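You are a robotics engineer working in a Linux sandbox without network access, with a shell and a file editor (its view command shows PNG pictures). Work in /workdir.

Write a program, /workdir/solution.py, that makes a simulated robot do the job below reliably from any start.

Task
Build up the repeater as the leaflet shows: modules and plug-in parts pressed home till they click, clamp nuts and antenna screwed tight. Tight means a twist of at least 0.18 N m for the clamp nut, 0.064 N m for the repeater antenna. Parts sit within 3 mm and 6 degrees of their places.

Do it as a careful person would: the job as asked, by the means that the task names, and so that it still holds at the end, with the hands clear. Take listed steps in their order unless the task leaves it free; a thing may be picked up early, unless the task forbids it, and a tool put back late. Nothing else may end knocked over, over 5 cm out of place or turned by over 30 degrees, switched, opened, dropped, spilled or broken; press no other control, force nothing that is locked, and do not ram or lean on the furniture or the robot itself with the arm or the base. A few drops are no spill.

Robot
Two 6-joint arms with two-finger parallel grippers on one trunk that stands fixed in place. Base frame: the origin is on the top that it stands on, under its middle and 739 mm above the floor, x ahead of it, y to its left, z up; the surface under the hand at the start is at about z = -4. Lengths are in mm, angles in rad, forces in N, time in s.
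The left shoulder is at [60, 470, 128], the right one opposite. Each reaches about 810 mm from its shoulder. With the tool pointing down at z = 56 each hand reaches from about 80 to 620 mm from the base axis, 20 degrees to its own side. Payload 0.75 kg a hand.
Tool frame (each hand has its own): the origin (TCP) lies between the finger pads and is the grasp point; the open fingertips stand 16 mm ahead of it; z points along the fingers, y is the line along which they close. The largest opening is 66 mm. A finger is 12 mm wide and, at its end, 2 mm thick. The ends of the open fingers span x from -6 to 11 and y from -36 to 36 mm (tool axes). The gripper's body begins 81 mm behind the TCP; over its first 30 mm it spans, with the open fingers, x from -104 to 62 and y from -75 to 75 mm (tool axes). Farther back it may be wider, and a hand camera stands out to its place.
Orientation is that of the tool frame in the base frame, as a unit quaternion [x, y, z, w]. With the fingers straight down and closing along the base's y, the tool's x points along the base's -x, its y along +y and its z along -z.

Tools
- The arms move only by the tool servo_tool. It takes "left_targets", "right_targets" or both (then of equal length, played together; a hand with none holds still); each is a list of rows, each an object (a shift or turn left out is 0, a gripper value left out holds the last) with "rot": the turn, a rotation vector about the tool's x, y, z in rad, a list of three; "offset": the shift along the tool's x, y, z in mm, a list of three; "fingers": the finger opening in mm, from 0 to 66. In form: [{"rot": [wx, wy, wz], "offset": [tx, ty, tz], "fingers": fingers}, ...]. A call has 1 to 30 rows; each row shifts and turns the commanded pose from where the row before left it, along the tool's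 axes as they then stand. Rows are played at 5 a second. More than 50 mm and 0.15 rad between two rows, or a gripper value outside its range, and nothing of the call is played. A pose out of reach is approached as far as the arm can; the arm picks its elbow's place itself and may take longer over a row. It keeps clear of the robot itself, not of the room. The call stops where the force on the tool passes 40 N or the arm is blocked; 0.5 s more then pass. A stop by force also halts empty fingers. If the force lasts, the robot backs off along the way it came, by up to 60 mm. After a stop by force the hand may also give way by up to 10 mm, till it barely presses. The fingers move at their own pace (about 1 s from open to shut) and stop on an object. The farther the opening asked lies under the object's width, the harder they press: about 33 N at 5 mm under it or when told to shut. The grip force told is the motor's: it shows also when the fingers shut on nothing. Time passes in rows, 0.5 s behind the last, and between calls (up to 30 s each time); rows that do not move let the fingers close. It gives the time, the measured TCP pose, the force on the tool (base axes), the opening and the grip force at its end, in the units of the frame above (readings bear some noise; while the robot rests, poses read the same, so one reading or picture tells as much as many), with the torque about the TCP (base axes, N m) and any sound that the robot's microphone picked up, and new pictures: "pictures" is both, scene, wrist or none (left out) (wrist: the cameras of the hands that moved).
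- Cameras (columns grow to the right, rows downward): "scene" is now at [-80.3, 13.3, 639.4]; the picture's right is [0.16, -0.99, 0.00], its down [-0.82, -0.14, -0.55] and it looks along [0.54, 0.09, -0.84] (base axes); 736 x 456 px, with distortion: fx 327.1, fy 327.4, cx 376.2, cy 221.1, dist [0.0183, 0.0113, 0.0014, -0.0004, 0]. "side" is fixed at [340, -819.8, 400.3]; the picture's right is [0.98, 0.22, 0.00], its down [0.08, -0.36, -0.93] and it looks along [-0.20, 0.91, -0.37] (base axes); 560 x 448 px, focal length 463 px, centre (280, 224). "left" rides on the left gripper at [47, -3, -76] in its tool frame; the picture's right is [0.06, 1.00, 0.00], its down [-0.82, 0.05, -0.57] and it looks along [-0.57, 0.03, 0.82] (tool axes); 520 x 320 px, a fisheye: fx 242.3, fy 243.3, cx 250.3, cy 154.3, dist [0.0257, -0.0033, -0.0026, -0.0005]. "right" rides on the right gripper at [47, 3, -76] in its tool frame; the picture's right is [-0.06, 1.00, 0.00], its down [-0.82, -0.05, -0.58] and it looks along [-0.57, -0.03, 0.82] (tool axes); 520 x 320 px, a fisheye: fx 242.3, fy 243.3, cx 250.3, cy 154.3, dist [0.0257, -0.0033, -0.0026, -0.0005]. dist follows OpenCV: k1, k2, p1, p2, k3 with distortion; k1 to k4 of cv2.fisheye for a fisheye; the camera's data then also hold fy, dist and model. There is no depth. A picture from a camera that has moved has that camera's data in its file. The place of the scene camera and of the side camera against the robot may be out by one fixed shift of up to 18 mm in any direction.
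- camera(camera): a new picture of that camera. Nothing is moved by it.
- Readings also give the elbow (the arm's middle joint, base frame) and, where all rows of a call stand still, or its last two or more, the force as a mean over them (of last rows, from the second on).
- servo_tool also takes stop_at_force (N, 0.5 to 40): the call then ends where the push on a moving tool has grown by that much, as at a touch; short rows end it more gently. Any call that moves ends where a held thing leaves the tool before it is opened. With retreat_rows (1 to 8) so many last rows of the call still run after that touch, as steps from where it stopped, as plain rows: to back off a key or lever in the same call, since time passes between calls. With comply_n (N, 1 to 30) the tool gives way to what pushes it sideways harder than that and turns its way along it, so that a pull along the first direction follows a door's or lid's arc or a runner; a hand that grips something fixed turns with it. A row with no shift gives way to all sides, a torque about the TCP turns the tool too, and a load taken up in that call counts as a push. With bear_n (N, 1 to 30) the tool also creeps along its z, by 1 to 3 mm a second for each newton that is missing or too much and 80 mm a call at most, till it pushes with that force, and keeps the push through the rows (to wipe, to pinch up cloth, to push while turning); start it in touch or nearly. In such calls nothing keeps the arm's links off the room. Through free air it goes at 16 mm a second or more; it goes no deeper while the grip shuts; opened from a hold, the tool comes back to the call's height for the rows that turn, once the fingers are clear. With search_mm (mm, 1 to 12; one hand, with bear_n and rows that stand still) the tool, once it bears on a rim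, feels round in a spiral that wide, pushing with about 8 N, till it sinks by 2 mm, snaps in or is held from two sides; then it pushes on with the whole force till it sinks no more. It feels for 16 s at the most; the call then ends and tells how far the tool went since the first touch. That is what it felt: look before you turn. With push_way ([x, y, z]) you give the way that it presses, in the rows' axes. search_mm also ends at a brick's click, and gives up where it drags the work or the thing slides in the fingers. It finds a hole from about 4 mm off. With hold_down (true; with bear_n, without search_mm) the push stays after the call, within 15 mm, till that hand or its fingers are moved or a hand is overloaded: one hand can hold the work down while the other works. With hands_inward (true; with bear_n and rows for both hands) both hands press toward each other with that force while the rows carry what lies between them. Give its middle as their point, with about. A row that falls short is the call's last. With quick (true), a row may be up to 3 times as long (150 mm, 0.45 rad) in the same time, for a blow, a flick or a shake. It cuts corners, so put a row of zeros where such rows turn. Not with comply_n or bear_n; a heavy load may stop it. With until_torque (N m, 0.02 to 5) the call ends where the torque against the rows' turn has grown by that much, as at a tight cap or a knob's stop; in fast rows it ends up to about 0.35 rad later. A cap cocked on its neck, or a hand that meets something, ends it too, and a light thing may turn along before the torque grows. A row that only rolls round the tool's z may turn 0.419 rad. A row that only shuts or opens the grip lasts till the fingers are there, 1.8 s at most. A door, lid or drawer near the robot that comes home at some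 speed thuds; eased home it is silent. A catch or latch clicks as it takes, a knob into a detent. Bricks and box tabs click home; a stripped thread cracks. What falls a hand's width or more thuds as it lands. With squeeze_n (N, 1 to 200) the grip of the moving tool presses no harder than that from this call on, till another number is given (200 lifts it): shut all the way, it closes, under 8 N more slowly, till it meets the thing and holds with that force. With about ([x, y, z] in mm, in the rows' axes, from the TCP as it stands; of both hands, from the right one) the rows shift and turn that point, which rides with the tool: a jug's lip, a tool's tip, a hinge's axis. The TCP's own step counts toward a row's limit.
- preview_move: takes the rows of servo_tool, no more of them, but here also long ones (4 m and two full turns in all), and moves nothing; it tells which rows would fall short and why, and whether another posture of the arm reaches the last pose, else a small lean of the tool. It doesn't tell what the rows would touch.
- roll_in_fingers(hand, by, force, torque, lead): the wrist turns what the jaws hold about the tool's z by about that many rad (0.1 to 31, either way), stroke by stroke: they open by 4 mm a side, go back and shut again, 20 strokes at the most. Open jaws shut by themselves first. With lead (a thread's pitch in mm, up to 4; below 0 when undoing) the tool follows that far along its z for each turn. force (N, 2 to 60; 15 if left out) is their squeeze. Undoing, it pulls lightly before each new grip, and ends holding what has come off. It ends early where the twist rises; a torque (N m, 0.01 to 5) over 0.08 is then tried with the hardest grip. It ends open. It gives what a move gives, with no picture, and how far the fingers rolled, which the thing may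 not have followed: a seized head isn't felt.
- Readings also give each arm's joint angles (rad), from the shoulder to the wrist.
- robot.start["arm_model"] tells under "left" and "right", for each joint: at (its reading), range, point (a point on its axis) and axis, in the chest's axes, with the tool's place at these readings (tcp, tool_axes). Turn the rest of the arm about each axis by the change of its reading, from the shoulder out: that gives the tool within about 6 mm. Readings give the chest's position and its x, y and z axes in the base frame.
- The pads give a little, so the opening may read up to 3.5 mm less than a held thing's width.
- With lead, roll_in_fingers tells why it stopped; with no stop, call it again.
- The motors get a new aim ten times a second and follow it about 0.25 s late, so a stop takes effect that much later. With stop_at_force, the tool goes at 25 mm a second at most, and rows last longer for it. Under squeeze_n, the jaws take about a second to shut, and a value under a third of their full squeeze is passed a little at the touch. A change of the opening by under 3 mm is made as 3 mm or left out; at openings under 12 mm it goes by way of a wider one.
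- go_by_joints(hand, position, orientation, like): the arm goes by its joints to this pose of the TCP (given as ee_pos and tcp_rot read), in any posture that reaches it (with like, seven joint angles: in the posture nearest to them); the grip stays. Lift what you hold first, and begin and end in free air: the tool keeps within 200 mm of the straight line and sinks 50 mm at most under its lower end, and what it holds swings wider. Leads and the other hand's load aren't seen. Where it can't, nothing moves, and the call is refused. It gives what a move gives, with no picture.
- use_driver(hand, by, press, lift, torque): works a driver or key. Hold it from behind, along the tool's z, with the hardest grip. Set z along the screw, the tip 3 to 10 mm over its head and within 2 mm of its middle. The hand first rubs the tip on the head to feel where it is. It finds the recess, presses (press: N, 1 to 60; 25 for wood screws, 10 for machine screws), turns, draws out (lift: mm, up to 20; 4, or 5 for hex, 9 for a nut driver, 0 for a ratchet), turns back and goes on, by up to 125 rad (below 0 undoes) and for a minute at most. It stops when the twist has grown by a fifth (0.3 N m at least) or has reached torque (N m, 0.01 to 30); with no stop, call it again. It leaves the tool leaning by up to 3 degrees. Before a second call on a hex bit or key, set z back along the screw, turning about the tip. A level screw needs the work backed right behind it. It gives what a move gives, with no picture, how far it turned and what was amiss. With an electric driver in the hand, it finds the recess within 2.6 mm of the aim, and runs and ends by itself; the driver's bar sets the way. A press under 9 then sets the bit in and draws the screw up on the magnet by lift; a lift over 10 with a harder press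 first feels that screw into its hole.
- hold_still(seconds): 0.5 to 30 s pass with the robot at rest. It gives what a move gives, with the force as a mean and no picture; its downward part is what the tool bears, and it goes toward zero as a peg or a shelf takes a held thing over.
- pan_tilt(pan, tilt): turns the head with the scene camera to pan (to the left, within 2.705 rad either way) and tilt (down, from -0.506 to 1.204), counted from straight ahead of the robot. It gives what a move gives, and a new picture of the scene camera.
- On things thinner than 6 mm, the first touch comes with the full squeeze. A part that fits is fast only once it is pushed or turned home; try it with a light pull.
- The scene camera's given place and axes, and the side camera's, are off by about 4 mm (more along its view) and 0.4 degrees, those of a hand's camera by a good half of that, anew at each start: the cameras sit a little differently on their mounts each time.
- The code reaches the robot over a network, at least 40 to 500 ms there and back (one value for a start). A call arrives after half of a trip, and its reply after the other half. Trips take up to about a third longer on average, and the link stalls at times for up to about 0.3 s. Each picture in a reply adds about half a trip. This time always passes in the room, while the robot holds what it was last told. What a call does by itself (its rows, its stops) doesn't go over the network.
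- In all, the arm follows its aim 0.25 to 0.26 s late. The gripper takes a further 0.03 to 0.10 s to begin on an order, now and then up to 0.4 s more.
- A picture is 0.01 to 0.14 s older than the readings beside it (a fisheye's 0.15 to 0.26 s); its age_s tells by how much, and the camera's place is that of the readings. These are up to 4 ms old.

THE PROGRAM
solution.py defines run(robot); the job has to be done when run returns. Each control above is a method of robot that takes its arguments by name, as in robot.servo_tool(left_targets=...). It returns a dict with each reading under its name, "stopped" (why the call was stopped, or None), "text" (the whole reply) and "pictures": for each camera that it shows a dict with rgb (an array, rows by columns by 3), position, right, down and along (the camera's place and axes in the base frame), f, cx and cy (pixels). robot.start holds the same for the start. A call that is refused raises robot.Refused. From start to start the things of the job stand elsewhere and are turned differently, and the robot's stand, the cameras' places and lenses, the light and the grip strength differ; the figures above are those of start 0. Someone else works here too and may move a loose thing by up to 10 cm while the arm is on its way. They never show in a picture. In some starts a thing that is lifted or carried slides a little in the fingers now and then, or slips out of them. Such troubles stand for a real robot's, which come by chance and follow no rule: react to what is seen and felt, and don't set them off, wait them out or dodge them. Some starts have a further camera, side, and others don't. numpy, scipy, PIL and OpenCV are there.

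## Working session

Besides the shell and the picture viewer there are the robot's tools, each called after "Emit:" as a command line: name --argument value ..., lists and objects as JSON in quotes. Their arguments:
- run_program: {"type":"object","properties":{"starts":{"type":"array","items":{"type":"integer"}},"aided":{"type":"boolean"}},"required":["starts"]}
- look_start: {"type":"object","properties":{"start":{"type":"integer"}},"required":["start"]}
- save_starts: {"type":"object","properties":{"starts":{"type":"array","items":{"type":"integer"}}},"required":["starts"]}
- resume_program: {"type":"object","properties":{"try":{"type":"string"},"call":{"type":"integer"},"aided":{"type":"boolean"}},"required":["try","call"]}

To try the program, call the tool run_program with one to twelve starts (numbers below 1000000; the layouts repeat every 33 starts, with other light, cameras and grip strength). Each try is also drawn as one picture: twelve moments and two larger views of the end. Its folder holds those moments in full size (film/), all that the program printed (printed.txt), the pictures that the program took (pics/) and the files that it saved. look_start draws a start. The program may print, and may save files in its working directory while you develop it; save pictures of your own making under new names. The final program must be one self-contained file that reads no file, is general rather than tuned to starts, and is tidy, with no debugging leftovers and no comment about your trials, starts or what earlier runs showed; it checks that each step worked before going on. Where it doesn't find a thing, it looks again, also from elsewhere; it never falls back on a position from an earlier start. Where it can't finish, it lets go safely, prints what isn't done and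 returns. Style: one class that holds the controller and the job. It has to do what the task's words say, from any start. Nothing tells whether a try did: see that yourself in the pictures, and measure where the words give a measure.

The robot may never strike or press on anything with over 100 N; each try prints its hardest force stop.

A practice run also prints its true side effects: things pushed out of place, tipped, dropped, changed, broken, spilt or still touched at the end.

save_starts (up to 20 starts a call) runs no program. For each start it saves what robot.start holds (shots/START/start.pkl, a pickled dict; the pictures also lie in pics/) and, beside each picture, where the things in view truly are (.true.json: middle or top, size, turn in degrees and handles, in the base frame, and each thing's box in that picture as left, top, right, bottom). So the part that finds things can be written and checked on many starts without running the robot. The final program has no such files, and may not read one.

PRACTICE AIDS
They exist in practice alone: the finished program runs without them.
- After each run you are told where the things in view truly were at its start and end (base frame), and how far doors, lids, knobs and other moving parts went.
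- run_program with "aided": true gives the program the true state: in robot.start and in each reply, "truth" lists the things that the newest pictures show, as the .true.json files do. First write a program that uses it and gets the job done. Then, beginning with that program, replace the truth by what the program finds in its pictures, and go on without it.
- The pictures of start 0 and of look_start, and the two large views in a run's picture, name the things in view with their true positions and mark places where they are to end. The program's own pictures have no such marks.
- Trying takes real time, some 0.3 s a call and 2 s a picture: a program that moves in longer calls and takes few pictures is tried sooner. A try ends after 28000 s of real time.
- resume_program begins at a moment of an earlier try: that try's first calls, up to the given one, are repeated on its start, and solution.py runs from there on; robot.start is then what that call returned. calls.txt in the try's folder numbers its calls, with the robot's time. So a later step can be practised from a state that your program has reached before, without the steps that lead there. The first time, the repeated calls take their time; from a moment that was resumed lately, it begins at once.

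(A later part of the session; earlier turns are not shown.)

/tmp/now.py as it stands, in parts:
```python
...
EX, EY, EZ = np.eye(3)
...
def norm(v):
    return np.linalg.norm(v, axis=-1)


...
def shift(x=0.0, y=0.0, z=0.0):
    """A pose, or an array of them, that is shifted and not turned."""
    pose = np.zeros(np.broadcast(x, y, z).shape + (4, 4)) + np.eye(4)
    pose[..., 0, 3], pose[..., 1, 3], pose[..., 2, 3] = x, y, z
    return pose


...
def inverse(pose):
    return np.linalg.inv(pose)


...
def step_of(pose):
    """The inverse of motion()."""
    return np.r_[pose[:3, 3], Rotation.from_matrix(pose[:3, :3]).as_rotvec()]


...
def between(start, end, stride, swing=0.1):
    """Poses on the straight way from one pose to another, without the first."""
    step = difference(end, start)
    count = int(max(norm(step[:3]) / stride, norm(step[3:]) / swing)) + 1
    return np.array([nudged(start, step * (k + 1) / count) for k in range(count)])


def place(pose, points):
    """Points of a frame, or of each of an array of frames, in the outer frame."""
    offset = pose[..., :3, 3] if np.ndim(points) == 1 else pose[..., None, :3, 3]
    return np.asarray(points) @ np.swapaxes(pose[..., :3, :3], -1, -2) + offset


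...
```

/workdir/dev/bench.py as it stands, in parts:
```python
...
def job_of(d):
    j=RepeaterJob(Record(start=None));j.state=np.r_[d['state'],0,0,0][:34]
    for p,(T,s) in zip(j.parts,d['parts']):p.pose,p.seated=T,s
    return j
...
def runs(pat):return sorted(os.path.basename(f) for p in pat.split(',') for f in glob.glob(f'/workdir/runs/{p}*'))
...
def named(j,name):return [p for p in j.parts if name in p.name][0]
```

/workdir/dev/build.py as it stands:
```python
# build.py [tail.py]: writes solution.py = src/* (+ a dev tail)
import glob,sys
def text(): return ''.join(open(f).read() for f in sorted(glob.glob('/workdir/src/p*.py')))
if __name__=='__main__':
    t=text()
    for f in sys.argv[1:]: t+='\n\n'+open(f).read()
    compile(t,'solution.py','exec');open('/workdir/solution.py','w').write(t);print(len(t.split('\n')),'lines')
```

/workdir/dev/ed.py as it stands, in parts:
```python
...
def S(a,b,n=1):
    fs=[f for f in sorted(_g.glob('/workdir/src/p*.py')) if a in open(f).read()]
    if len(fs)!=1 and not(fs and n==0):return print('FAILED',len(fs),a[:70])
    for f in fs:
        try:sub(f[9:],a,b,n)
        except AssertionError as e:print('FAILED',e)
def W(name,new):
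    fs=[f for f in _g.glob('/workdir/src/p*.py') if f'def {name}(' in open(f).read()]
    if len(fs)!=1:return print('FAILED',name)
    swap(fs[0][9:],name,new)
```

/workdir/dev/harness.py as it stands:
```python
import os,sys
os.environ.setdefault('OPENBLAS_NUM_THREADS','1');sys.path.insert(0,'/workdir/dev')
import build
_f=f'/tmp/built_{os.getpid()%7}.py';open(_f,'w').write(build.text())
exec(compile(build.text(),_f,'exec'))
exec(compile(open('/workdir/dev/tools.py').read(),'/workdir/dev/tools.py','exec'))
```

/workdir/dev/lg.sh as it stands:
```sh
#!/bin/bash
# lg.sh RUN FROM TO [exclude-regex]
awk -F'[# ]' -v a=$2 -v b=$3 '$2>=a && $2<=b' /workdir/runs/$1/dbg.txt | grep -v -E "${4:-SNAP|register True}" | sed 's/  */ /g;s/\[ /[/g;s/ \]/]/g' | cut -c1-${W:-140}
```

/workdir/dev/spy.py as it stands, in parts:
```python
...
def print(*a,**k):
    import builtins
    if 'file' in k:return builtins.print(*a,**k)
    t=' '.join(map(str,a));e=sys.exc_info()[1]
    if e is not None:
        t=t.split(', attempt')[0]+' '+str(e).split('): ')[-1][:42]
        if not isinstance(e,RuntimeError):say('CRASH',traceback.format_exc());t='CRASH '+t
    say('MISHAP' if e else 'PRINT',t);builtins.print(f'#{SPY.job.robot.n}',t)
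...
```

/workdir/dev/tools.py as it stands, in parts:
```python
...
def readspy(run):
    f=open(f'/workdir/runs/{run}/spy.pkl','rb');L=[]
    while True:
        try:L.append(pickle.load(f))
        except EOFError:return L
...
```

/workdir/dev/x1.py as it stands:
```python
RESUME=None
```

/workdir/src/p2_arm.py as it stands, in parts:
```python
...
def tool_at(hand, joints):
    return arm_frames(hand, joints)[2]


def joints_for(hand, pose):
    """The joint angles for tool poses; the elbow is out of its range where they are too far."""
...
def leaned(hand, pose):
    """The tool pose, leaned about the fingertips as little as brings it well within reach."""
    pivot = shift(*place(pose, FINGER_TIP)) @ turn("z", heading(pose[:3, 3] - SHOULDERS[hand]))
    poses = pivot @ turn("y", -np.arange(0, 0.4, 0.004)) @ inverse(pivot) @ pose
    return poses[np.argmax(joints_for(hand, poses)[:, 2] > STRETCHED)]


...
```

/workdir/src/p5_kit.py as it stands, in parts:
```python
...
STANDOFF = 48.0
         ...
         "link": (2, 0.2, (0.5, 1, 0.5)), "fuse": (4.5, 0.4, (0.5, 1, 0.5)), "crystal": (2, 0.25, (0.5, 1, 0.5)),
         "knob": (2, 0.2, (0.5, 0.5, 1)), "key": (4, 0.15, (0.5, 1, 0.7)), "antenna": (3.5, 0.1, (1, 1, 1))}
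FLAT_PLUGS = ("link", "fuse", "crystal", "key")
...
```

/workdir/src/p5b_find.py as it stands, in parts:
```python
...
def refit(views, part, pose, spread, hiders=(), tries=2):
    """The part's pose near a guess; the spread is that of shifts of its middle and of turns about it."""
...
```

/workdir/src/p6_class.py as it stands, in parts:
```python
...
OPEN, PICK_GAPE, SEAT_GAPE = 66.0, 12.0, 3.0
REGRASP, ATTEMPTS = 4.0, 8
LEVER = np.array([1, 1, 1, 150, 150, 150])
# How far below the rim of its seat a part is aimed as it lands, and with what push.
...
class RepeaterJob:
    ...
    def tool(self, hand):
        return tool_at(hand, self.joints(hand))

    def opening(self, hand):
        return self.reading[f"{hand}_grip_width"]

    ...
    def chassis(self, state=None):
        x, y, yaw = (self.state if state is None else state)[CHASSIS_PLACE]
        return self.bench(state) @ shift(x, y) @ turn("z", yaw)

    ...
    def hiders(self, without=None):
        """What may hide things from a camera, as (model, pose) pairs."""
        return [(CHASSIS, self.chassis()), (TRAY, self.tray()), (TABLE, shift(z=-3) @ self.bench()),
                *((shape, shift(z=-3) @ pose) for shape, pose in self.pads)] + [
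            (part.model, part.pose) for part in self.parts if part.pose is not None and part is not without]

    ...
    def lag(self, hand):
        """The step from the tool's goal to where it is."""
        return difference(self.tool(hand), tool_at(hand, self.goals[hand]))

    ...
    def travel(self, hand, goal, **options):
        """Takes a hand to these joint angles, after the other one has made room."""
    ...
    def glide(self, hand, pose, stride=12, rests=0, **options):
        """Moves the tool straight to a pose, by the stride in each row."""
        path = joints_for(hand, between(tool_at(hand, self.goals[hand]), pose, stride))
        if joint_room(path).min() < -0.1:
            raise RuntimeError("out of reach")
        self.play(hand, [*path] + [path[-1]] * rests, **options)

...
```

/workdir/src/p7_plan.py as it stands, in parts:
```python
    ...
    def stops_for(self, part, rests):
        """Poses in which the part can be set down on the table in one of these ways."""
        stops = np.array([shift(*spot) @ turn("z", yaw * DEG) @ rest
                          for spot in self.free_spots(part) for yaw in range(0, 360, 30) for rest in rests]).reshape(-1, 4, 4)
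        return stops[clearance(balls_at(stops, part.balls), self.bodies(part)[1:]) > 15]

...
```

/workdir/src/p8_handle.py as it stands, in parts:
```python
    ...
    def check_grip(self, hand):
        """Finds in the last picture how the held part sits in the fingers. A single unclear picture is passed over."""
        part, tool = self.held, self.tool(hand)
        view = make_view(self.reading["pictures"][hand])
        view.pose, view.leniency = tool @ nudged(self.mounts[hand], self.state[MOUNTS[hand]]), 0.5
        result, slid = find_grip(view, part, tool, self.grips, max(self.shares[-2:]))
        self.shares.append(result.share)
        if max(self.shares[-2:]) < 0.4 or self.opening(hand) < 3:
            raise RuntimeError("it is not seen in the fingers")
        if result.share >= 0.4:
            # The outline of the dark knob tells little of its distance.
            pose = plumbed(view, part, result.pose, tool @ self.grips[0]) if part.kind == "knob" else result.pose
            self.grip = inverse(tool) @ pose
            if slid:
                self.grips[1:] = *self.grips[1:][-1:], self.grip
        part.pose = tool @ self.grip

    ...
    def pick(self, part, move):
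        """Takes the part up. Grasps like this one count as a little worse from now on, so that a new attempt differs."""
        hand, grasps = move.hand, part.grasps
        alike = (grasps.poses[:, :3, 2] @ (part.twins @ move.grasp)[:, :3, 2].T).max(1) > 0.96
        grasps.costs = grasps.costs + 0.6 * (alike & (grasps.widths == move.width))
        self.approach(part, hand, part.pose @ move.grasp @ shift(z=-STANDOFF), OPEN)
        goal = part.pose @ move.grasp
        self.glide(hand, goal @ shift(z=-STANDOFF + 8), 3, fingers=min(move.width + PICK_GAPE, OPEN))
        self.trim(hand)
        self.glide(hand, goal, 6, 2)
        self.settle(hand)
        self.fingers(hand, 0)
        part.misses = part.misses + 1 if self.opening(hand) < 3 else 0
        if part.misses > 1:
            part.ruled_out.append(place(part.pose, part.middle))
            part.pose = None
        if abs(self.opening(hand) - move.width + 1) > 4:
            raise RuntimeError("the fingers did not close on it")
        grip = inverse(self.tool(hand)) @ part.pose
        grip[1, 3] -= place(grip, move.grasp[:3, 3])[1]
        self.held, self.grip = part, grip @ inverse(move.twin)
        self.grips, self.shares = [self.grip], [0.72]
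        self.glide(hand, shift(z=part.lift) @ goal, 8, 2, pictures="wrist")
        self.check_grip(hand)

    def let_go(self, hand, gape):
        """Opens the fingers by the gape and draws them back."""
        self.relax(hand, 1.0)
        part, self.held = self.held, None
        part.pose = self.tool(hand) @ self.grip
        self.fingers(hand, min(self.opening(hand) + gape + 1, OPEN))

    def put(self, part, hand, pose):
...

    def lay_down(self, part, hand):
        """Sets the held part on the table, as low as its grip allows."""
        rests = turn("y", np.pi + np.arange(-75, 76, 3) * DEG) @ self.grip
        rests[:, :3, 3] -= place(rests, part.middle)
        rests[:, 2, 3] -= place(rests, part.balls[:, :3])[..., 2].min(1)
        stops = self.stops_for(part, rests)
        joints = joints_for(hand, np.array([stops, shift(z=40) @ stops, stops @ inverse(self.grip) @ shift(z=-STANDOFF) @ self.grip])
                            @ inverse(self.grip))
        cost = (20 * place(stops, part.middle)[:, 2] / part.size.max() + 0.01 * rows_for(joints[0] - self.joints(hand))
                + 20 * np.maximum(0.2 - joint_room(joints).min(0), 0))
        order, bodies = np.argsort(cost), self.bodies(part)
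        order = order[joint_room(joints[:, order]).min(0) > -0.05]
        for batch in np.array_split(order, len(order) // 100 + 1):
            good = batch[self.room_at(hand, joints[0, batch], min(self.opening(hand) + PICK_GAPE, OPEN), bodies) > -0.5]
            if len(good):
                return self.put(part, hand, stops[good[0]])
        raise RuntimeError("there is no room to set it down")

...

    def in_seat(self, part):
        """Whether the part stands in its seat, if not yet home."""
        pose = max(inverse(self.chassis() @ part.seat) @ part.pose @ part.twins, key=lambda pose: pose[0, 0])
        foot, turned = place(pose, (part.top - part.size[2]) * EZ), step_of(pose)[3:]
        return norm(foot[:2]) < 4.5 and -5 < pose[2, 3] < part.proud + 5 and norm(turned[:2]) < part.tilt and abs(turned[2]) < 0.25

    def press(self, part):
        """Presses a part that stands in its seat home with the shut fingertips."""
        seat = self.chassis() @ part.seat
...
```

```bash
cd /workdir && for d in runs/029* runs/03[01]_*; do grep -A1 " settle" $d/dbg.txt | grep -v "^--" | sed 's/  */ /g; s/\[ /[/g' | awk -v n=${d: -3} 'NR%2==1{a=$0} NR%2==0{print n, a, "=>", substr($0,1,58)}'; done | cut -c1-125
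```

```text
249 #527 1168 settle [-1.1 -0. 2.7] [0.8 1.5 3.8] => #538 1190 stroke 5.3 0.11 False 5.29 [-0.2 -0.6 0.9] [2.8 
249 #637 1410 settle [2.1 -2.1 4.2] [-3.8 15.6 1.2] => #640 1417 fingers 0 -> 42.9 off [-2. 0.4 0.8] moved [0.2 -
249 #778 1783 settle [1. -0.4 2.4] [-0.8 16.3 0.7] => #781 1789 fingers 0 -> 18.9 off [-0.2 0. 1.4] moved [-0.4 
251 #255 757 settle [-1.4 -1.3 2.5] [1.4 -1. 4. ] => #264 775 stroke 5.3 0.11 False 5.29 [-0.1 -0.2 -1.2] [0.9 
251 #521 1375 settle [0.7 -0.2 3.8] [5.9 -13.7 -0.9] => #524 1381 fingers 0 -> 24.8 off [-0.2 -0.4 1.3] moved [0.2
251 #925 2442 settle [-1.6 -2. 0.6] [1. -1. 4.4] => #928 2448 fingers 0 -> 0.0 off [-1.3 -0.4 -0.3] moved [0.2
252 #248 772 settle [0.2 2. -6. ] [-2.4 5.9 2.2] => #251 778 fingers 0 -> 15.1 off [-1.3 -0.2 -1. ] moved [0.3
252 #447 1233 settle [5.6 -0.9 -1. ] [-1.8 13.1 1.4] => #450 1239 fingers 0 -> 42.9 off [1.8 1.1 -0.4] moved [-0.8
252 #636 1731 settle [2.4 -1.2 -0.5] [-2.4 -7. 3. ] => #639 1737 fingers 0 -> 18.9 off [0.6 -0.1 -0.3] moved [0.5
253 #372 901 settle [0.2 0.6 4.4] [0.7 -2.5 3.2] => #375 908 fingers 0 -> 15.2 off [0. 0.7 1.7] moved [-0. 0. 
253 #415 1021 settle [1.6 -2. 1.3] [1.7 -1.1 3.9] => #424 1041 stroke 5.3 0.11 False 5.29 [0.5 -0.1 -0.1] [-6.3
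253 #613 1458 settle [-0.9 -1.5 -2.3] [-3. -5.7 2.8] => #616 1463 fingers 0 -> 42.8 off [-0.6 0. -0.1] moved [-0.3
253 #837 2055 settle [1.5 2.6 1.1] [1.2 1.1 3.7] => #840 2061 fingers 0 -> 18.8 off [-0.5 1.2 1.2] moved [0.3 
254 #296 891 settle [-1.3 -0.4 -3.9] [-7. -8.9 -1.1] => #307 916 stroke 5.3 0.11 False 5.30 [-0.7 0.5 -0.7] [3.7 4
254 #504 1481 settle [3.8 -0.2 1.5] [-2.2 11.8 5.4] => #507 1488 fingers 0 -> 24.9 off [0.8 -0.7 1.4] moved [0.6 
255 #408 1489 settle [-1.4 -0.2 -2.2] [-5.6 2.2 0.6] => #411 1495 fingers 0 -> 24.1 off [-0.7 -0.1 -0.4] moved [-0
289 #134 405 settle [-1.5 1.5 -2.5] [-6.7 3.3 2.8] => #137 411 fingers 0 -> 31.8 off [0.1 1.4 -0.4] moved [-0.2 
289 #433 1123 settle [2.2 -0.2 2.8] [-9.3 9.2 1.4] => #436 1130 fingers 0 -> 24.8 off [0.3 -0. -0.8] moved [1.5 
289 #601 1646 settle [-1.3 -0.1 -2.2] [-6.7 -0.3 4.1] => #604 1652 fingers 0 -> 18.8 off [-0.9 1.3 -0.3] moved [0. 
283 #443 1129 settle [2.6 0.4 2.9] [1.4 1.4 3.5] => #448 1141 fingers 0 -> 24.8 off [1.8 -0.3 2.3] moved [-1.1
283 #529 1364 settle [-0.3 2.1 -1.6] [-1.4 5.4 3.2] => #532 1369 fingers 0 -> 18.7 off [-1.6 0.4 0.2] moved [0.3 
283 #553 1430 settle [-1.7 2.5 -1. ] [-1.7 13.6 6.2] => #558 1440 fingers 0 -> 18.9 off [0.7 1.8 -1.1] moved [-0.4
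284 #486 1315 settle [-2.7 -1.7 -2.9] [0.9 0.8 3.4] => #491 1324 fingers 0 -> 25.1 off [-1.5 -1.8 -1.1] moved [-0
284 #613 1652 settle [0.8 -1.6 2.9] [1.4 -1.1 3.6] => #616 1658 fingers 0 -> 19.0 off [-1.5 0.2 -1.5] moved [-0.
284 #732 1983 settle [2.5 -0.7 -0.6] [1.2 1.6 4.2] => #741 2001 stroke 5.3 0.04 False 5.30 [-0.1 0.4 -1.1] [6.6 
288 #27 116 settle [-0.9 -1.6 -1.9] [1.2 -0.8 3.6] => #30 122 fingers 0 -> 59.8 off [-1. 0.1 -1.4] moved [0. 0.1
288 #390 972 settle [-1. -1.3 5. ] [-2.7 8.6 2.3] => #395 983 fingers 0 -> 42.9 off [-1.9 2. -0.4] moved [-0.1 
288 #575 1461 settle [0.9 -0.4 2.7] [1.7 -1. 3.2] => #578 1466 fingers 0 -> 18.9 off [-2.1 0.5 -1.2] moved [-0.
288 #640 1642 settle [1.5 1.4 -1.6] [0.5 0.1 3.3] => #643 1648 fingers 0 -> 18.9 off [0.2 1.6 -0.8] moved [-0.1
288 #708 1810 settle [-1.7 2.6 -0.3] [1.1 -1.1 3.4] => #713 1820 fingers 0 -> 18.9 off [-2.1 0.3 0.1] moved [0.1 
290 #311 887 settle [-2.6 0.1 -5.6] [4.3 -6.1 2.4] => #322 909 stroke 5.3 0.11 False 5.29 [0.5 0. -0.7] [-1.6 1.
290 #430 1176 settle [-0.1 -1.2 -2.2] [0.7 0.5 3.1] => #433 1183 fingers 0 -> 42.9 off [-0.1 -1.2 -0.6] moved [-0
290 #589 1635 settle [2.1 1.9 -1. ] [0.2 -1.5 3.5] => #594 1645 fingers 0 -> 18.9 off [1.2 2. -0.9] moved [-0.1 
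290 #627 1741 settle [2.5 0.2 1.4] [-5.8 -1.9 2.8] => #630 1748 fingers 0 -> 18.9 off [0.9 1. 0.4] moved [-0.3 -
293 #718 1840 settle [0.1 -3. -2. ] [0.4 0.9 3.3] => #729 1863 stroke 5.3 0.04 False 5.29 [0. -1. -2.9] [5.2 7.
294 #294 789 settle [0.6 0.2 5.9] [0.1 0.7 3.5] => #298 800 MISHAP right clamp nut the fingers are blocked
295 #203 584 settle [1.4 -1.6 5.5] [-0.2 1.8 3.1] => #206 591 fingers 0 -> 24.5 off [0.9 1.9 -0.1] moved [-0. 0
295 #383 957 settle [1.1 0.2 2.6] [0.9 0.6 3.4] => #388 968 fingers 0 -> 42.7 off [-1.6 -1.5 -1.9] moved [1. 
295 #519 1318 settle [-1.9 1.3 -1.2] [0.4 -2.5 3.4] => #524 1327 fingers 0 -> 24.7 off [0.6 1.9 -1.6] moved [-0.9
295 #583 1472 settle [1.6 0.8 1.8] [0.7 0.2 3.7] => #586 1478 fingers 0 -> 18.7 off [-0.5 0.6 1.8] moved [-0.7
296 #305 776 settle [-0.1 -2.4 -2.4] [4.2 5. 2.8] => #314 792 stroke 5.3 0.11 False 5.29 [-0.9 -0.8 1. ] [0.4 -
296 #739 1832 settle [-2.6 -0.4 -4.6] [5.6 1.1 2.2] => #742 1837 fingers 0 -> 12.2 off [-1.6 1. 1. ] moved [-0.1 
296 #1004 2319 settle [1.4 0.3 3.3] [1.4 -1.8 3.8] => #1007 2325 fingers 0 -> 12.4 off [-0.8 1.4 -0.1] moved [0.
265 #157 484 settle [5.7 7.5 0.4] [7. 14.8 6.5] => #159 487 servo_tool: None | left hand out of reach, approa
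265 #173 533 settle [3.9 4.3 -0.2] [6.4 10.5 5.1] => #177 541 servo_tool: None | left hand out of reach, approa
265 #190 592 settle [0.7 5.3 0.3] [2.5 9.2 6.9] => #195 603 fingers 0 -> 60.0 off [2.2 1.1 2.7] moved [-2. -1
265 #440 1173 settle [1.3 1.5 -1.8] [0.5 -0. 3.1] => #443 1180 fingers 0 -> 43.0 off [-0.1 1.4 -1.9] moved [0.1
265 #506 1362 settle [-0.6 2.8 -0.5] [-3.1 12. 1.7] => #511 1372 fingers 0 -> 42.8 off [-0.7 2.3 -1.5] moved [0. 
265 #544 1470 settle [0.3 -2.5 5.3] [1.6 -1.7 2.7] => #547 1477 fingers 0 -> 25.0 off [-1. 0.3 -0.4] moved [0.5 
265 #568 1539 settle [-2. -1.3 -3.8] [-1.4 -0.7 3.3] => #571 1545 fingers 0 -> 25.0 off [-0.7 -1.8 -1.6] moved [0.
268 #430 1238 settle [1.6 1.3 -1.5] [5.9 -8.9 4.4] => #433 1245 fingers 0 -> 42.9 off [0.2 0.4 1.1] moved [-0.5 
272 #105 351 settle [-2.2 1. 0.7] [-0.5 -0.6 3.4] => #108 357 fingers 0 -> 31.7 off [0. 0.8 1.2] moved [0.1 0. 
272 #204 646 settle [-1.4 1.5 -2.7] [1.5 -3.6 2.2] => #207 652 fingers 0 -> 24.3 off [-0.8 0.2 0.1] moved [-0.5 
272 #321 924 settle [-2.1 -2. -0.4] [-10.1 14.6 -3. ] => #330 943 stroke 5.3 0.11 False 5.29 [-0.9 0.2 -6.4] [-5.2 
272 #431 1154 settle [0.2 2.7 -3.2] [-1.5 4.8 5.4] => #434 1160 fingers 0 -> 42.9 off [0.8 0.5 -0.2] moved [0.3 
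272 #466 1257 settle [0.2 1.3 -2.4] [2.3 -5. 4.4] => #469 1263 fingers 0 -> 42.9 off [0.4 1.7 -0.6] moved [-1. 
272 #640 1732 settle [3.4 2.1 -1.7] [-2.8 14. 2.6] => #645 1743 fingers 0 -> 18.9 off [1. 3.2 -2.4] moved [1.6 0
272 #707 1922 settle [1. 0.9 2.8] [-2.7 -7.8 2.5] => #710 1929 fingers 0 -> 18.9 off [0.3 0.3 2.3] moved [-0.3 
282 #294 780 settle [0.5 -1. 4. ] [0.3 1. 3.2] => #305 804 stroke 5.3 0.11 False 5.29 [-0.4 1.2 -0.5] [8. 11
282 #367 927 settle [1.2 0.8 3. ] [0.9 1.5 3.4] => #370 934 fingers 0 -> 43.0 off [0.9 -1.2 -0.6] moved [0. 0
286 #204 691 settle [0.6 -2. -2. ] [2. 3. 3.2] => #208 701 MISHAP left clamp nut the fingers are blocked
286 #231 776 settle [0.3 1.9 2. ] [1.3 -1.8 3.2] => #234 783 fingers 0 -> 24.8 off [-0.2 0.4 -0.4] moved [-0.3
286 #524 1537 settle [4.4 -1.5 1.6] [-2. 10.2 6.6] => #527 1544 fingers 0 -> 24.8 off [0.1 -0.9 2.1] moved [0.2 
292 #25 116 settle [-2.4 -0.5 -2.6] [-1.5 -0.9 3. ] => #28 122 fingers 0 -> 59.8 off [-0.6 1.7 -0.1] moved [0.3 -
292 #493 1234 settle [-1.6 2.4 -0.8] [-0.7 6.5 5.4] => #496 1239 fingers 0 -> 25.0 off [-0. -0.1 0.6] moved [0.1 
```

```bash
cd /workdir && cp -r src src_bak_ctx12 && cat src/p1_geometry.py src/p2_arm.py && cat dev/ed.py
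```

```text
# ---------------------------------------------------------------- geometry

DEG = np.pi / 180
EX, EY, EZ = np.eye(3)


def unit(v):
    return v / (np.linalg.norm(v, axis=-1, keepdims=True) + 1e-12)


def dot(a, b):
    return (a * b).sum(-1)


def norm(v):
    return np.linalg.norm(v, axis=-1)


def wrap(angle, period=2 * np.pi):
    return (angle + period / 2) % period - period / 2


def shift(x=0.0, y=0.0, z=0.0):
    """A pose, or an array of them, that is shifted and not turned."""
    pose = np.zeros(np.broadcast(x, y, z).shape + (4, 4)) + np.eye(4)
    pose[..., 0, 3], pose[..., 1, 3], pose[..., 2, 3] = x, y, z
    return pose


def turn(axis, angle):
    """A pose, or an array of them, that is turned about the axis "x", "y" or "z"."""
    i, j = {"x": (1, 2), "y": (2, 0), "z": (0, 1)}[axis]
    pose = np.zeros(np.shape(angle) + (4, 4)) + np.eye(4)
    pose[..., i, i] = pose[..., j, j] = np.cos(angle)
    pose[..., j, i], pose[..., i, j] = np.sin(angle), -np.sin(angle)
    return pose


def pose_of(position, axes):
    pose = np.eye(4)
    pose[:3, :3], pose[:3, 3] = axes, position
    return pose


def inverse(pose):
    return np.linalg.inv(pose)


def motion(step):
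    """The pose for a shift and a rotation vector, six numbers in all."""
    return pose_of(step[:3], cv2.Rodrigues(np.array(step[3:6], float))[0])


def step_of(pose):
    """The inverse of motion()."""
    return np.r_[pose[:3, 3], Rotation.from_matrix(pose[:3, :3]).as_rotvec()]


def nudged(pose, step):
    """The pose shifted and turned about its own origin, in the outer axes."""
    return pose_of(pose[:3, 3] + step[:3], motion(step)[:3, :3] @ pose[:3, :3])


def difference(pose, origin):
    """The step for which nudged(origin, step) is the pose."""
    return step_of(pose_of(pose[:3, 3] - origin[:3, 3], pose[:3, :3] @ origin[:3, :3].T))


def between(start, end, stride, swing=0.1):
    """Poses on the straight way from one pose to another, without the first."""
    step = difference(end, start)
    count = int(max(norm(step[:3]) / stride, norm(step[3:]) / swing)) + 1
    return np.array([nudged(start, step * (k + 1) / count) for k in range(count)])


def place(pose, points):
    """Points of a frame, or of each of an array of frames, in the outer frame."""
    offset = pose[..., :3, 3] if np.ndim(points) == 1 else pose[..., None, :3, 3]
    return np.asarray(points) @ np.swapaxes(pose[..., :3, :3], -1, -2) + offset


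def heading(vector):
    return np.arctan2(vector[..., 1], vector[..., 0])

# ---------------------------------------------------------------- the arms

SHOULDERS = {"left": np.array([60, 470, 128.0]), "right": np.array([60, -470, 128.0])}
HANDS = list(SHOULDERS)
ELBOW_OFFSET, UPPER_ARM, FOREARM, HAND_LENGTH = 59.55, 300.0, 300.0, 199.75
JOINTS_LOW = np.array([-2.2, -1.5, 0.42, -2.95, 0.3, -2.97])
JOINTS_HIGH = np.array([2.2, 1.17, 2.85, 2.95, 2.15, 2.97])
# With the elbow straighter than this, the hand may truly be far from where it is read.
STRETCHED = 0.7
PARKED = np.array([0, -0.85, 1.9, 0, 1.7, 0])
STIFFNESS = np.array([100, 245, 335, 91, 205, 20]) * 1e3
# A joint trails its aim by this much, and by a share of its sag.
FRICTION, FRICTION_SHARE = np.array([2.2, 3.3, 3.2, 1.5, 2.7, 2.5]) * 1e-3, 0.53


def arm_frames(hand, joints):
    """The poses of the upper arm, the forearm and the tool."""
    q = np.moveaxis(joints, -1, 0)
    upper = shift(*SHOULDERS[hand]) @ turn("z", q[0]) @ turn("y", q[1])
    fore = upper @ shift(ELBOW_OFFSET, 0, UPPER_ARM) @ turn("y", q[2] - np.pi / 2)
    wrist = fore @ shift(FOREARM) @ turn("x", q[3]) @ turn("y", q[4]) @ turn("x", q[5])
    return upper, fore, wrist @ shift(HAND_LENGTH) @ turn("y", np.pi / 2)


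def tool_at(hand, joints):
    return arm_frames(hand, joints)[2]


def joints_for(hand, pose):
    """The joint angles for tool poses; the elbow is out of its range where they are too far."""
    axes = (pose @ turn("y", -np.pi / 2))[..., :3, :3]
    wrist = pose[..., :3, 3] - HAND_LENGTH * axes[..., 0] - SHOULDERS[hand]
    out, up, span, link = norm(wrist[..., :2]), wrist[..., 2], norm(wrist), np.hypot(ELBOW_OFFSET, UPPER_ARM)
    lean = np.arctan2(out, up) - np.arccos(np.clip((link ** 2 + span ** 2 - FOREARM ** 2) / (2 * link * span), -1, 1))
    bend = np.arctan2(out - link * np.sin(lean), up - link * np.cos(lean)) % (2 * np.pi)
    shoulder = lean - np.arctan2(ELBOW_OFFSET, UPPER_ARM)
    m = (turn("y", np.pi / 2 - bend) @ turn("z", -heading(wrist)))[..., :3, :3] @ axes
    return np.stack([heading(wrist), shoulder, bend - shoulder, np.arctan2(m[..., 1, 0], -m[..., 2, 0]),
                     np.arccos(np.clip(m[..., 0, 0], -1, 1)), np.arctan2(m[..., 0, 1], m[..., 0, 2])], -1)


def leaned(hand, pose):
    """The tool pose, leaned about the fingertips as little as brings it well within reach."""
    pivot = shift(*place(pose, FINGER_TIP)) @ turn("z", heading(pose[:3, 3] - SHOULDERS[hand]))
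    poses = pivot @ turn("y", -np.arange(0, 0.4, 0.004)) @ inverse(pivot) @ pose
    return poses[np.argmax(joints_for(hand, poses)[:, 2] > STRETCHED)]


def sag_of(hand, joints, push):
    """How far the soft joints give under the arm's weight, while the fingertips push down with a force."""
    _, fore, tool = arm_frames(hand, joints + 1e-5 * np.eye(7, 6))
    energy = 12.2 * fore[:, 2, 3] + 2660 * fore[:, 2, 0] + 580 * tool[:, 2, 2] - push * place(tool, FINGER_TIP)[:, 2]
    return (energy[6] - energy[:6]) / 1e-5 / STIFFNESS


def joint_room(joints):
    """How far the joint that is nearest to the end of its range is from it."""
    return np.minimum(joints - JOINTS_LOW, JOINTS_HIGH - joints).min(-1)


def stretch(joints):
    return np.maximum(STRETCHED - joints[..., 2], 0)


def rows_for(change):
    """How many rows a change of the joint angles takes."""
    change = abs(change)
    return np.maximum.reduce([change.sum(-1) / 0.19, change.max(-1) / 0.11, change[..., :3].sum(-1) / 0.09])


def joint_path(start, end):
    """Joint angles from start to end, without the first, in steps that make one row each."""
    return np.linspace(start, end, int(rows_for(end - start)) + 2)[1:]


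# Cross-sections of a finger: z, least x, greatest x, and its inner and outer face beyond the opening.
FINGER = np.array([(-75, -25, 24, 7, 21), (-50, -25, 28, 6.5, 21), (-40, -21.5, 23, 5.5, 20),
                   (-14, -12, 16.5, 3, 13), (16.4, -1.1, 8.6, 0, 2.3)])
HAND_CAMERA = np.array([47, 0, -76])
FINGER_TIP, PAD = np.array([3.75, 0, 16.4]), np.array([3.5, 0, 11])
# Balls (x, y, z, radius) that hold the gripper's body, its cameras and the forearm, with room to spare.
HAND_BALLS = np.array([(x, y, -97, 24) for x in (-12, 12) for y in (-64, -32, 0, 32, 64)]
                      + [(50, 0, -89, 20), (-84, -10, -112, 34), (-84, 10, -112, 34), (-40, -22, -122, 30),
                         (-40, 22, -122, 30), (0, 0, -135, 42), (0, 0, -168, 42), (0, 0, -200, 45)])
FOREARM_BALLS = np.array([(x, 0, 0, 48) for x in range(0, 280, 45)])


def finger_corners(width, levels):
    """The corners of both fingers' cross-sections, by finger, level and corner."""
    low, high, inner, outer = (np.interp(levels, FINGER[:, 0], FINGER[:, k]) for k in range(1, 5))
    return np.array([[np.c_[x, side * (width / 2 + y), levels] for x in (low, high) for y in (inner, outer)]
                     for side in (-1, 1)]).swapaxes(1, 2)


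def finger_balls(width):
    corners = finger_corners(width, np.array([16.4, 12, 7, 1, -6, -14, -22, -31, -40, -50, -62, -75]))
    points = np.concatenate([corners, corners[:, :, 1::2].mean(2, keepdims=True)], 2).reshape(-1, 3)
    return np.c_[points, (16.4 - points[:, 2]) * 0.04]


def balls_at(pose, balls):
    centres = place(pose, balls[:, :3])
    return np.concatenate([centres, 0 * centres[..., :1] + balls[:, 3:]], -1)


def clearance(balls, bodies, cap=30.0):
    """For each set of balls its least distance, up to the cap, from the (model, pose) bodies."""
    flat = balls.reshape(-1, 4)
    gaps = np.full(len(flat), cap)
    if not len(flat):
        return np.zeros(balls.shape[:-2])
    low, high = (flat[:, :3] - flat[:, 3:] - cap).T.copy(), (flat[:, :3] + flat[:, 3:] + cap).T.copy()
    least, most = low.min(1), high.max(1)
    for shape, pose in bodies:
        for box in shape.boxes:
            middle, half = place(pose, (box[0] + box[1]) / 2), (box[1] - box[0]) / 2
            reach = abs(pose[:3, :3]) @ half
            if (least > middle + reach).any() or (most < middle - reach).any():
                continue
            near = np.flatnonzero(low[2] < middle[2] + reach[2])
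            for k in (0, 1):
                near = near[(low[k, near] < middle[k] + reach[k]) & (high[k, near] > middle[k] - reach[k])]
            out = abs((flat[near, :3] - middle) @ pose[:3, :3]) - half
            gaps[near] = np.minimum(gaps[near], norm(np.maximum(out, 0)) + np.minimum(out.max(1), 0) - flat[near, 3])
    return gaps.reshape(balls.shape[:-1]).min(-1)
def sub(f,a,b,n=1):
    f='/workdir/'+f if '/' in f else __import__('glob').glob(f'/workdir/src/{f}_*.py')[0]
    t=open(f).read();assert t.count(a)>=1,('missing',a[:60]);assert n==0 or t.count(a)==n,(t.count(a),a[:60]);open(f,'w').write(t.replace(a,b))
def swap(f,name,new):
    """replace def name (function or method) by new text"""
    import re
    f='/workdir/'+f if '/' in f else __import__('glob').glob(f'/workdir/src/{f}_*.py')[0]
    L=open(f).read().split('\n');i=[k for k,l in enumerate(L) if re.match(rf'(    )?def {name}\(',l)];assert len(i)==1,(name,i);i=i[0]
    ind=len(L[i])-len(L[i].lstrip());k=i+1
    while k<len(L) and (not L[k].strip() or len(L[k])-len(L[k].lstrip())>ind):k+=1
    while not L[k-1].strip():k-=1
    new=new.strip('\n').split('\n') if new.strip() else []
    if not new:
        while k<len(L)-1 and not L[k].strip():k+=1
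    open(f,'w').write('\n'.join(L[:i]+new+L[k:]))
import glob as _g
def S(a,b,n=1):
    fs=[f for f in sorted(_g.glob('/workdir/src/p*.py')) if a in open(f).read()]
    if len(fs)!=1 and not(fs and n==0):return print('FAILED',len(fs),a[:70])
    for f in fs:
        try:sub(f[9:],a,b,n)
        except AssertionError as e:print('FAILED',e)
def W(name,new):
    fs=[f for f in _g.glob('/workdir/src/p*.py') if f'def {name}(' in open(f).read()]
    if len(fs)!=1:return print('FAILED',name)
    swap(fs[0][9:],name,new)
```

```bash
cd /workdir/dev && cat > /tmp/e1.py <<'EOF'
from ed import *
S('''        if max(self.shares[-2:]) < 0.4 or self.opening(hand) < 3:
            raise RuntimeError("it is not seen in the fingers")
        if result.share >= 0.4:''','''        if max(self.shares[-2:]) < UNCLEAR or self.opening(hand) < 3:
            raise RuntimeError("it is not seen in the fingers")
        if result.share >= UNCLEAR:''')
S('''REGRASP, ATTEMPTS = 4.0, 8
''','''REGRASP, ATTEMPTS, UNCLEAR = 4.0, 8, 0.4
''')
S('''        self.glide(hand, shift(z=part.lift) @ goal, 8, 2, pictures="wrist")
        self.check_grip(hand)
''','''        self.glide(hand, shift(z=part.lift) @ goal, 8, 2, pictures="wrist")
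        self.check_grip(hand)
        if self.shares[-1] < UNCLEAR:
            self.grope(part, hand, goal @ self.grip)
            raise RuntimeError("it has slid too far in the fingers")
''')
S('''    def lay_down(self, part, hand):''','''    def grope(self, part, hand, pose):
        """Lowers a part that may hang lower than is known toward a pose, and lets go once it bears on something."""
        lags = [np.inf] * 2
        for goal in between(tool_at(hand, self.goals[hand]), pose @ inverse(self.grip), 5):
            self.glide(hand, goal, 3)
            lags.append(self.lag(hand)[2])
            if lags[-1] > lags[-3] + 7:
                break
        self.let_go(hand, PICK_GAPE)
        part.pose = pose
        self.glide(hand, leaned(hand, self.tool(hand) @ shift(z=-STANDOFF)), 8)

    def lay_down(self, part, hand):''')
S('''            if len(good):
                return self.put(part, hand, stops[good[0]])
''','''            if len(good) and seen:
                return self.put(part, hand, stops[good[0]])
            if len(good):
                self.travel(hand, joints[1, good[0]])
                return self.grope(part, hand, stops[good[0]])
''')
S('''        stops = self.stops_for(part, rests)
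        joints = joints_for(hand, np.array([stops, shift(z=40) @ stops, stops @ inverse(self.grip) @ shift(z=-STANDOFF) @ self.grip])
                            @ inverse(self.grip))
''','''        stops, seen = self.stops_for(part, rests), self.shares[-1] >= UNCLEAR
        tools = stops @ inverse(self.grip)
        joints = joints_for(hand, np.array([tools, shift(z=40 if seen else part.lift + 10) @ tools, tools @ shift(z=-STANDOFF)]))
''')
W('in_seat','''
    def in_seat(self, part):
        """Whether the part stands in its seat, if not yet home. The antenna's foot is hard to see, so its middle counts."""
        pose = max(inverse(self.chassis() @ part.seat) @ part.pose @ part.twins, key=lambda pose: pose[0, 0])
        level, play = (part.middle[2], 7) if part.kind == "antenna" else (part.top - part.size[2], 5)
        off, turned = norm(place(pose, level * EZ)[:2]), step_of(pose)[3:]
        return off < 4.5 and -5 < pose[2, 3] < part.proud + play and norm(turned[:2]) < part.tilt and abs(turned[2]) < 0.25
''')
S('"antenna": (3.5, 0.1, (1, 1, 1))','"antenna": (3.5, 0.12, (1, 1, 1))')
EOF
python /tmp/e1.py 2>&1 || (cp /tmp/e1.py e_tmp.py && python e_tmp.py); cat bench.py; cat bD.py; W=170 ./lg.sh 031_start265 150 200
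```

```text
Traceback (most recent call last):
  File "/tmp/e1.py", line 1, in <module>
    from ed import *
ModuleNotFoundError: No module named 'ed'
from harness import *
import re,glob
def job_of(d):
    j=RepeaterJob(Record(start=None));j.state=np.r_[d['state'],0,0,0][:34]
    for p,(T,s) in zip(j.parts,d['parts']):p.pose,p.seated=T,s
    return j
def truths(run):
    f=f'/tmp/tr_{run}.pkl'
    if not os.path.exists(f):pickle.dump([r.get('truth') for _,_,r in readlog(run) if 'refused' not in r],open(f,'wb'))
    return pickle.load(open(f,'rb'))
def true_at(TR,n,name,back=1):
    w=name.split();out={}
    for T in TR[max(n+1-back,0):n+1]:
        for t in T or []:
            if w[-1] in t['name'] and (w[0] in t['name'] or w[-1]=='fuse'):out[tuple(t['centre'])]=t
    return list(out.values())
def runs(pat):return sorted(os.path.basename(f) for p in pat.split(',') for f in glob.glob(f'/workdir/runs/{p}*'))
def job_at(run,n=None):
    ns=sorted(int(os.path.basename(f)[:-4]) for f in glob.glob(f'/workdir/runs/{run}/snap/*'));n=ns[-1] if n is None else max(k for k in ns if k<=n)
    j=RepeaterJob(Record(start=[r for _,_,r in readlog(run) if 'refused' not in r][n]));restore(j,f'{run}/snap/{n}.pkl');return j
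def named(j,name):return [p for p in j.parts if name in p.name][0]
# bD.py RUNPAT regex: replay single fits; percentiles of share by part and tag
from bench import *
import collections
G=collections.defaultdict(list)
for run in runs(sys.argv[1]):
    cnt=collections.Counter()
    for tag,n,d in readspy(run):
        if tag=='search' or not re.search(sys.argv[2],d['name']):continue
        cnt[tag,d['name']]+=1
        if cnt[tag,d['name']]>(1 if tag=='rec' else 3):continue
        j=job_of(d);p=named(j,d['name']);v=fat(d['view'])
        if tag=='grip':r,sl=find_grip(v,p,d['tool'],[d['grip']],d['expected'])
        elif tag=='rec':r=recognise([v],p,d['feet'],d['reach'],j.hiders(p),d['guesses']);r.share=r.belief
        else:r=refit([v],p,d['pose'],d['spread'],j.hiders(p),3)
        G[p.name.split()[-1],tag].append((r.share,norm((r.pose-d['out'])[:3,3]),run[-3:],n))
for k in sorted(G):
    a=np.array([x[:2] for x in G[k]]);print(k,len(a),np.percentile(a[:,0],[0,10,50]).round(2),'moved',np.percentile(a[:,1],[50,90,100]).round(1),min(G[k])[2:])
#150 453 inspect transmitter module left 0.99 False [-285. -87. 16.] [1. 0. -0.] [0.99]
#151 457 inspect transmitter module left 0.97 False [-285. -85. 16.] [-1. 0. -0.] [0.98, 0.95]
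#153 466 inspect transmitter module left 0.97 True [-284. -84. 16.] [1. 0. -0.] [0.98, 0.92, 0.98]
#153 466 PLAN transmitter module left w60 c7.4 g0.6 -60>30 [-320. 140. 60.]
#155 480 approach 0.83/127 [-359.7 -115.3 2.9 -66.5 -71.6 -66.1]
#157 484 settle [5.7 7.5 0.4] [7. 14.8 6.5]
#159 487 servo_tool: None | left hand out of reach, approached as far as the arm can: row 1 (row 1: the arm would meet the robot's body; short by 8.0 mm and 0.035 rad)
#160 488 MISHAP transmitter module out of reach
#162 490 fingers 66 -> 65.0 off [0.2 0.3 0.1] moved [0. 0. 0.] 0.0
#165 501 inspect transmitter module left 0.99 False [-283. -80. 16.] [-1. -0. -0.] [0.99]
#166 505 inspect transmitter module left 0.99 False [-284. -80. 16.] [-1. -0. -0.] [0.99, 0.98]
#168 514 inspect transmitter module left 0.99 False [-283. -79. 16.] [1. 0. -0.] [0.99, 0.97, 0.99]
#170 525 inspect transmitter module left 0.84 True [-284. -80. 16.] [1. 0. -0.] [0.98, 0.99, 0.68]
#170 525 PLAN transmitter module left w60 c7.0 g1.2 -50>40 [-280. 60. 60.]
#171 529 approach 0.79/174 [-360.9 -110. 3.3 -68.7 -70.1 -68.1]
#173 533 settle [3.9 4.3 -0.2] [6.4 10.5 5.1]
#177 541 servo_tool: None | left hand out of reach, approached as far as the arm can: row 1 (row 1: the arm would meet the robot's body; short by 4.0 mm and 0.017 rad)
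#178 542 MISHAP transmitter module out of reach
#180 544 fingers 66 -> 65.2 off [0.5 0.2 0.1] moved [0. 0. 0.] 0.2
#182 554 inspect transmitter module left 0.98 False [-283. -78. 16.] [-1. -0. -0.] [0.98]
#183 559 inspect transmitter module left 0.96 False [-284. -78. 16.] [-1. 0. -0.] [0.98, 0.93]
#185 569 inspect transmitter module left 0.95 False [-283. -77. 16.] [1. 0. -0.] [0.98, 0.89, 0.99]
#187 579 inspect transmitter module left 0.82 True [-284. -78. 16.] [1. 0. -0.] [0.89, 0.99, 0.67]
#187 579 PLAN transmitter module left w60 c7.0 g1.2 40>-50 [-360. 60. 60.]
#188 588 approach 0.88/102 [-360.9 -107. 4.1 -69.7 -69.5 -68.9]
#190 592 settle [0.7 5.3 0.3] [2.5 9.2 6.9]
#195 603 fingers 0 -> 60.0 off [2.2 1.1 2.7] moved [-2. -1. -1.3] 30.4
#196 606 grip 0.79/81 [-2.1 0.9 0.3 0.5 -0.4 1.4]
#198 613 grip 0.80/79 [-2.1 1.2 0.4 0.4 -0.3 0.9]
```

```bash
cd /workdir/dev && rm -f e_tmp.py && grep -n "def grope" -A3 ../src/p8_handle.py && cat > t70.py <<'EOF'
from bench import *
for run in runs('028,029,030,031'):
    for tag,n,d in readspy(run):
        if tag!='check_seat' or d['name']!='antenna':continue
        j=job_of(d);p=named(j,'antenna');v=fat(d['view']);sway=1.5+p.tilt*6
        r=refit([v],p,d['pose'],np.array([sway,sway,3,p.tilt/2,p.tilt/2,.02]),j.hiders(p),3);p.pose=r.pose
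        T=inverse(j.chassis()@p.seat)@r.pose
        if not j.in_seat(p) or T[2,3]>6.5 or T[2,2]<np.cos(.06):print(run[-3:],n,j.in_seat(p),round(r.share,2),place(T,p.middle)-p.middle,np.arccos(T[2,2]).round(3))
EOF
python t70.py
```

```text
79:    def grope(self, part, hand, pose):
80-        """Lowers a part that may hang lower than is known toward a pose, and lets go once it bears on something."""
81-        lags = [np.inf] * 2
82-        for goal in between(tool_at(hand, self.goals[hand]), pose @ inverse(self.grip), 5):
231 800 True 0.68 [-0.13  0.48  5.5 ] 0.067
244 809 True 0.74 [-0.    1.24  7.87] 0.06
249 950 True 0.71 [0.23 1.23 8.14] 0.073
250 1007 True 0.71 [-2.2   0.52  2.52] 0.065
251 857 True 0.31 [-2.76 -2.71  3.77] 0.097
252 845 True 0.8 [ 0.41 -1.02  8.28] 0.105
253 961 True 0.69 [0.62 0.67 4.06] 0.062
281 771 True 0.75 [ 0.2  -0.24  8.46] 0.084
289 741 True 0.74 [ 0.56 -0.34  6.16] 0.089
284 779 True 0.77 [ 0.47 -0.72  7.72] 0.103
290 793 True 0.68 [-2.29  0.5   0.79] 0.064
291 864 True 0.76 [-0.4   1.82  7.07] 0.02
294 722 True 0.67 [0.36 1.39 6.77] 0.02
295 729 True 0.72 [-0.2  -0.39  6.51] 0.019
268 793 True 0.81 [ 0.34 -0.14  8.73] 0.089
271 775 True 0.74 [ 0.63 -0.17  7.56] 0.094
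271 811 True 0.82 [ 0.79 -0.5   7.  ] 0.104
272 826 True 0.7 [1.27 2.12 4.29] 0.073
286 729 True 0.75 [0.31 1.51 6.54] 0.025
```

```bash
cd /workdir && python dev/build.py && python dev/lint.py | grep -v "unused local"; python dev/build.py dev/spy.py dev/x1.py; (nohup sh -c 'while true; do free -m | grep Mem >> /tmp/mem.txt; sleep 60; done' >/dev/null 2>&1 &)
```

```text
2138 lines
unused top run
longest line 132
2257 lines
```

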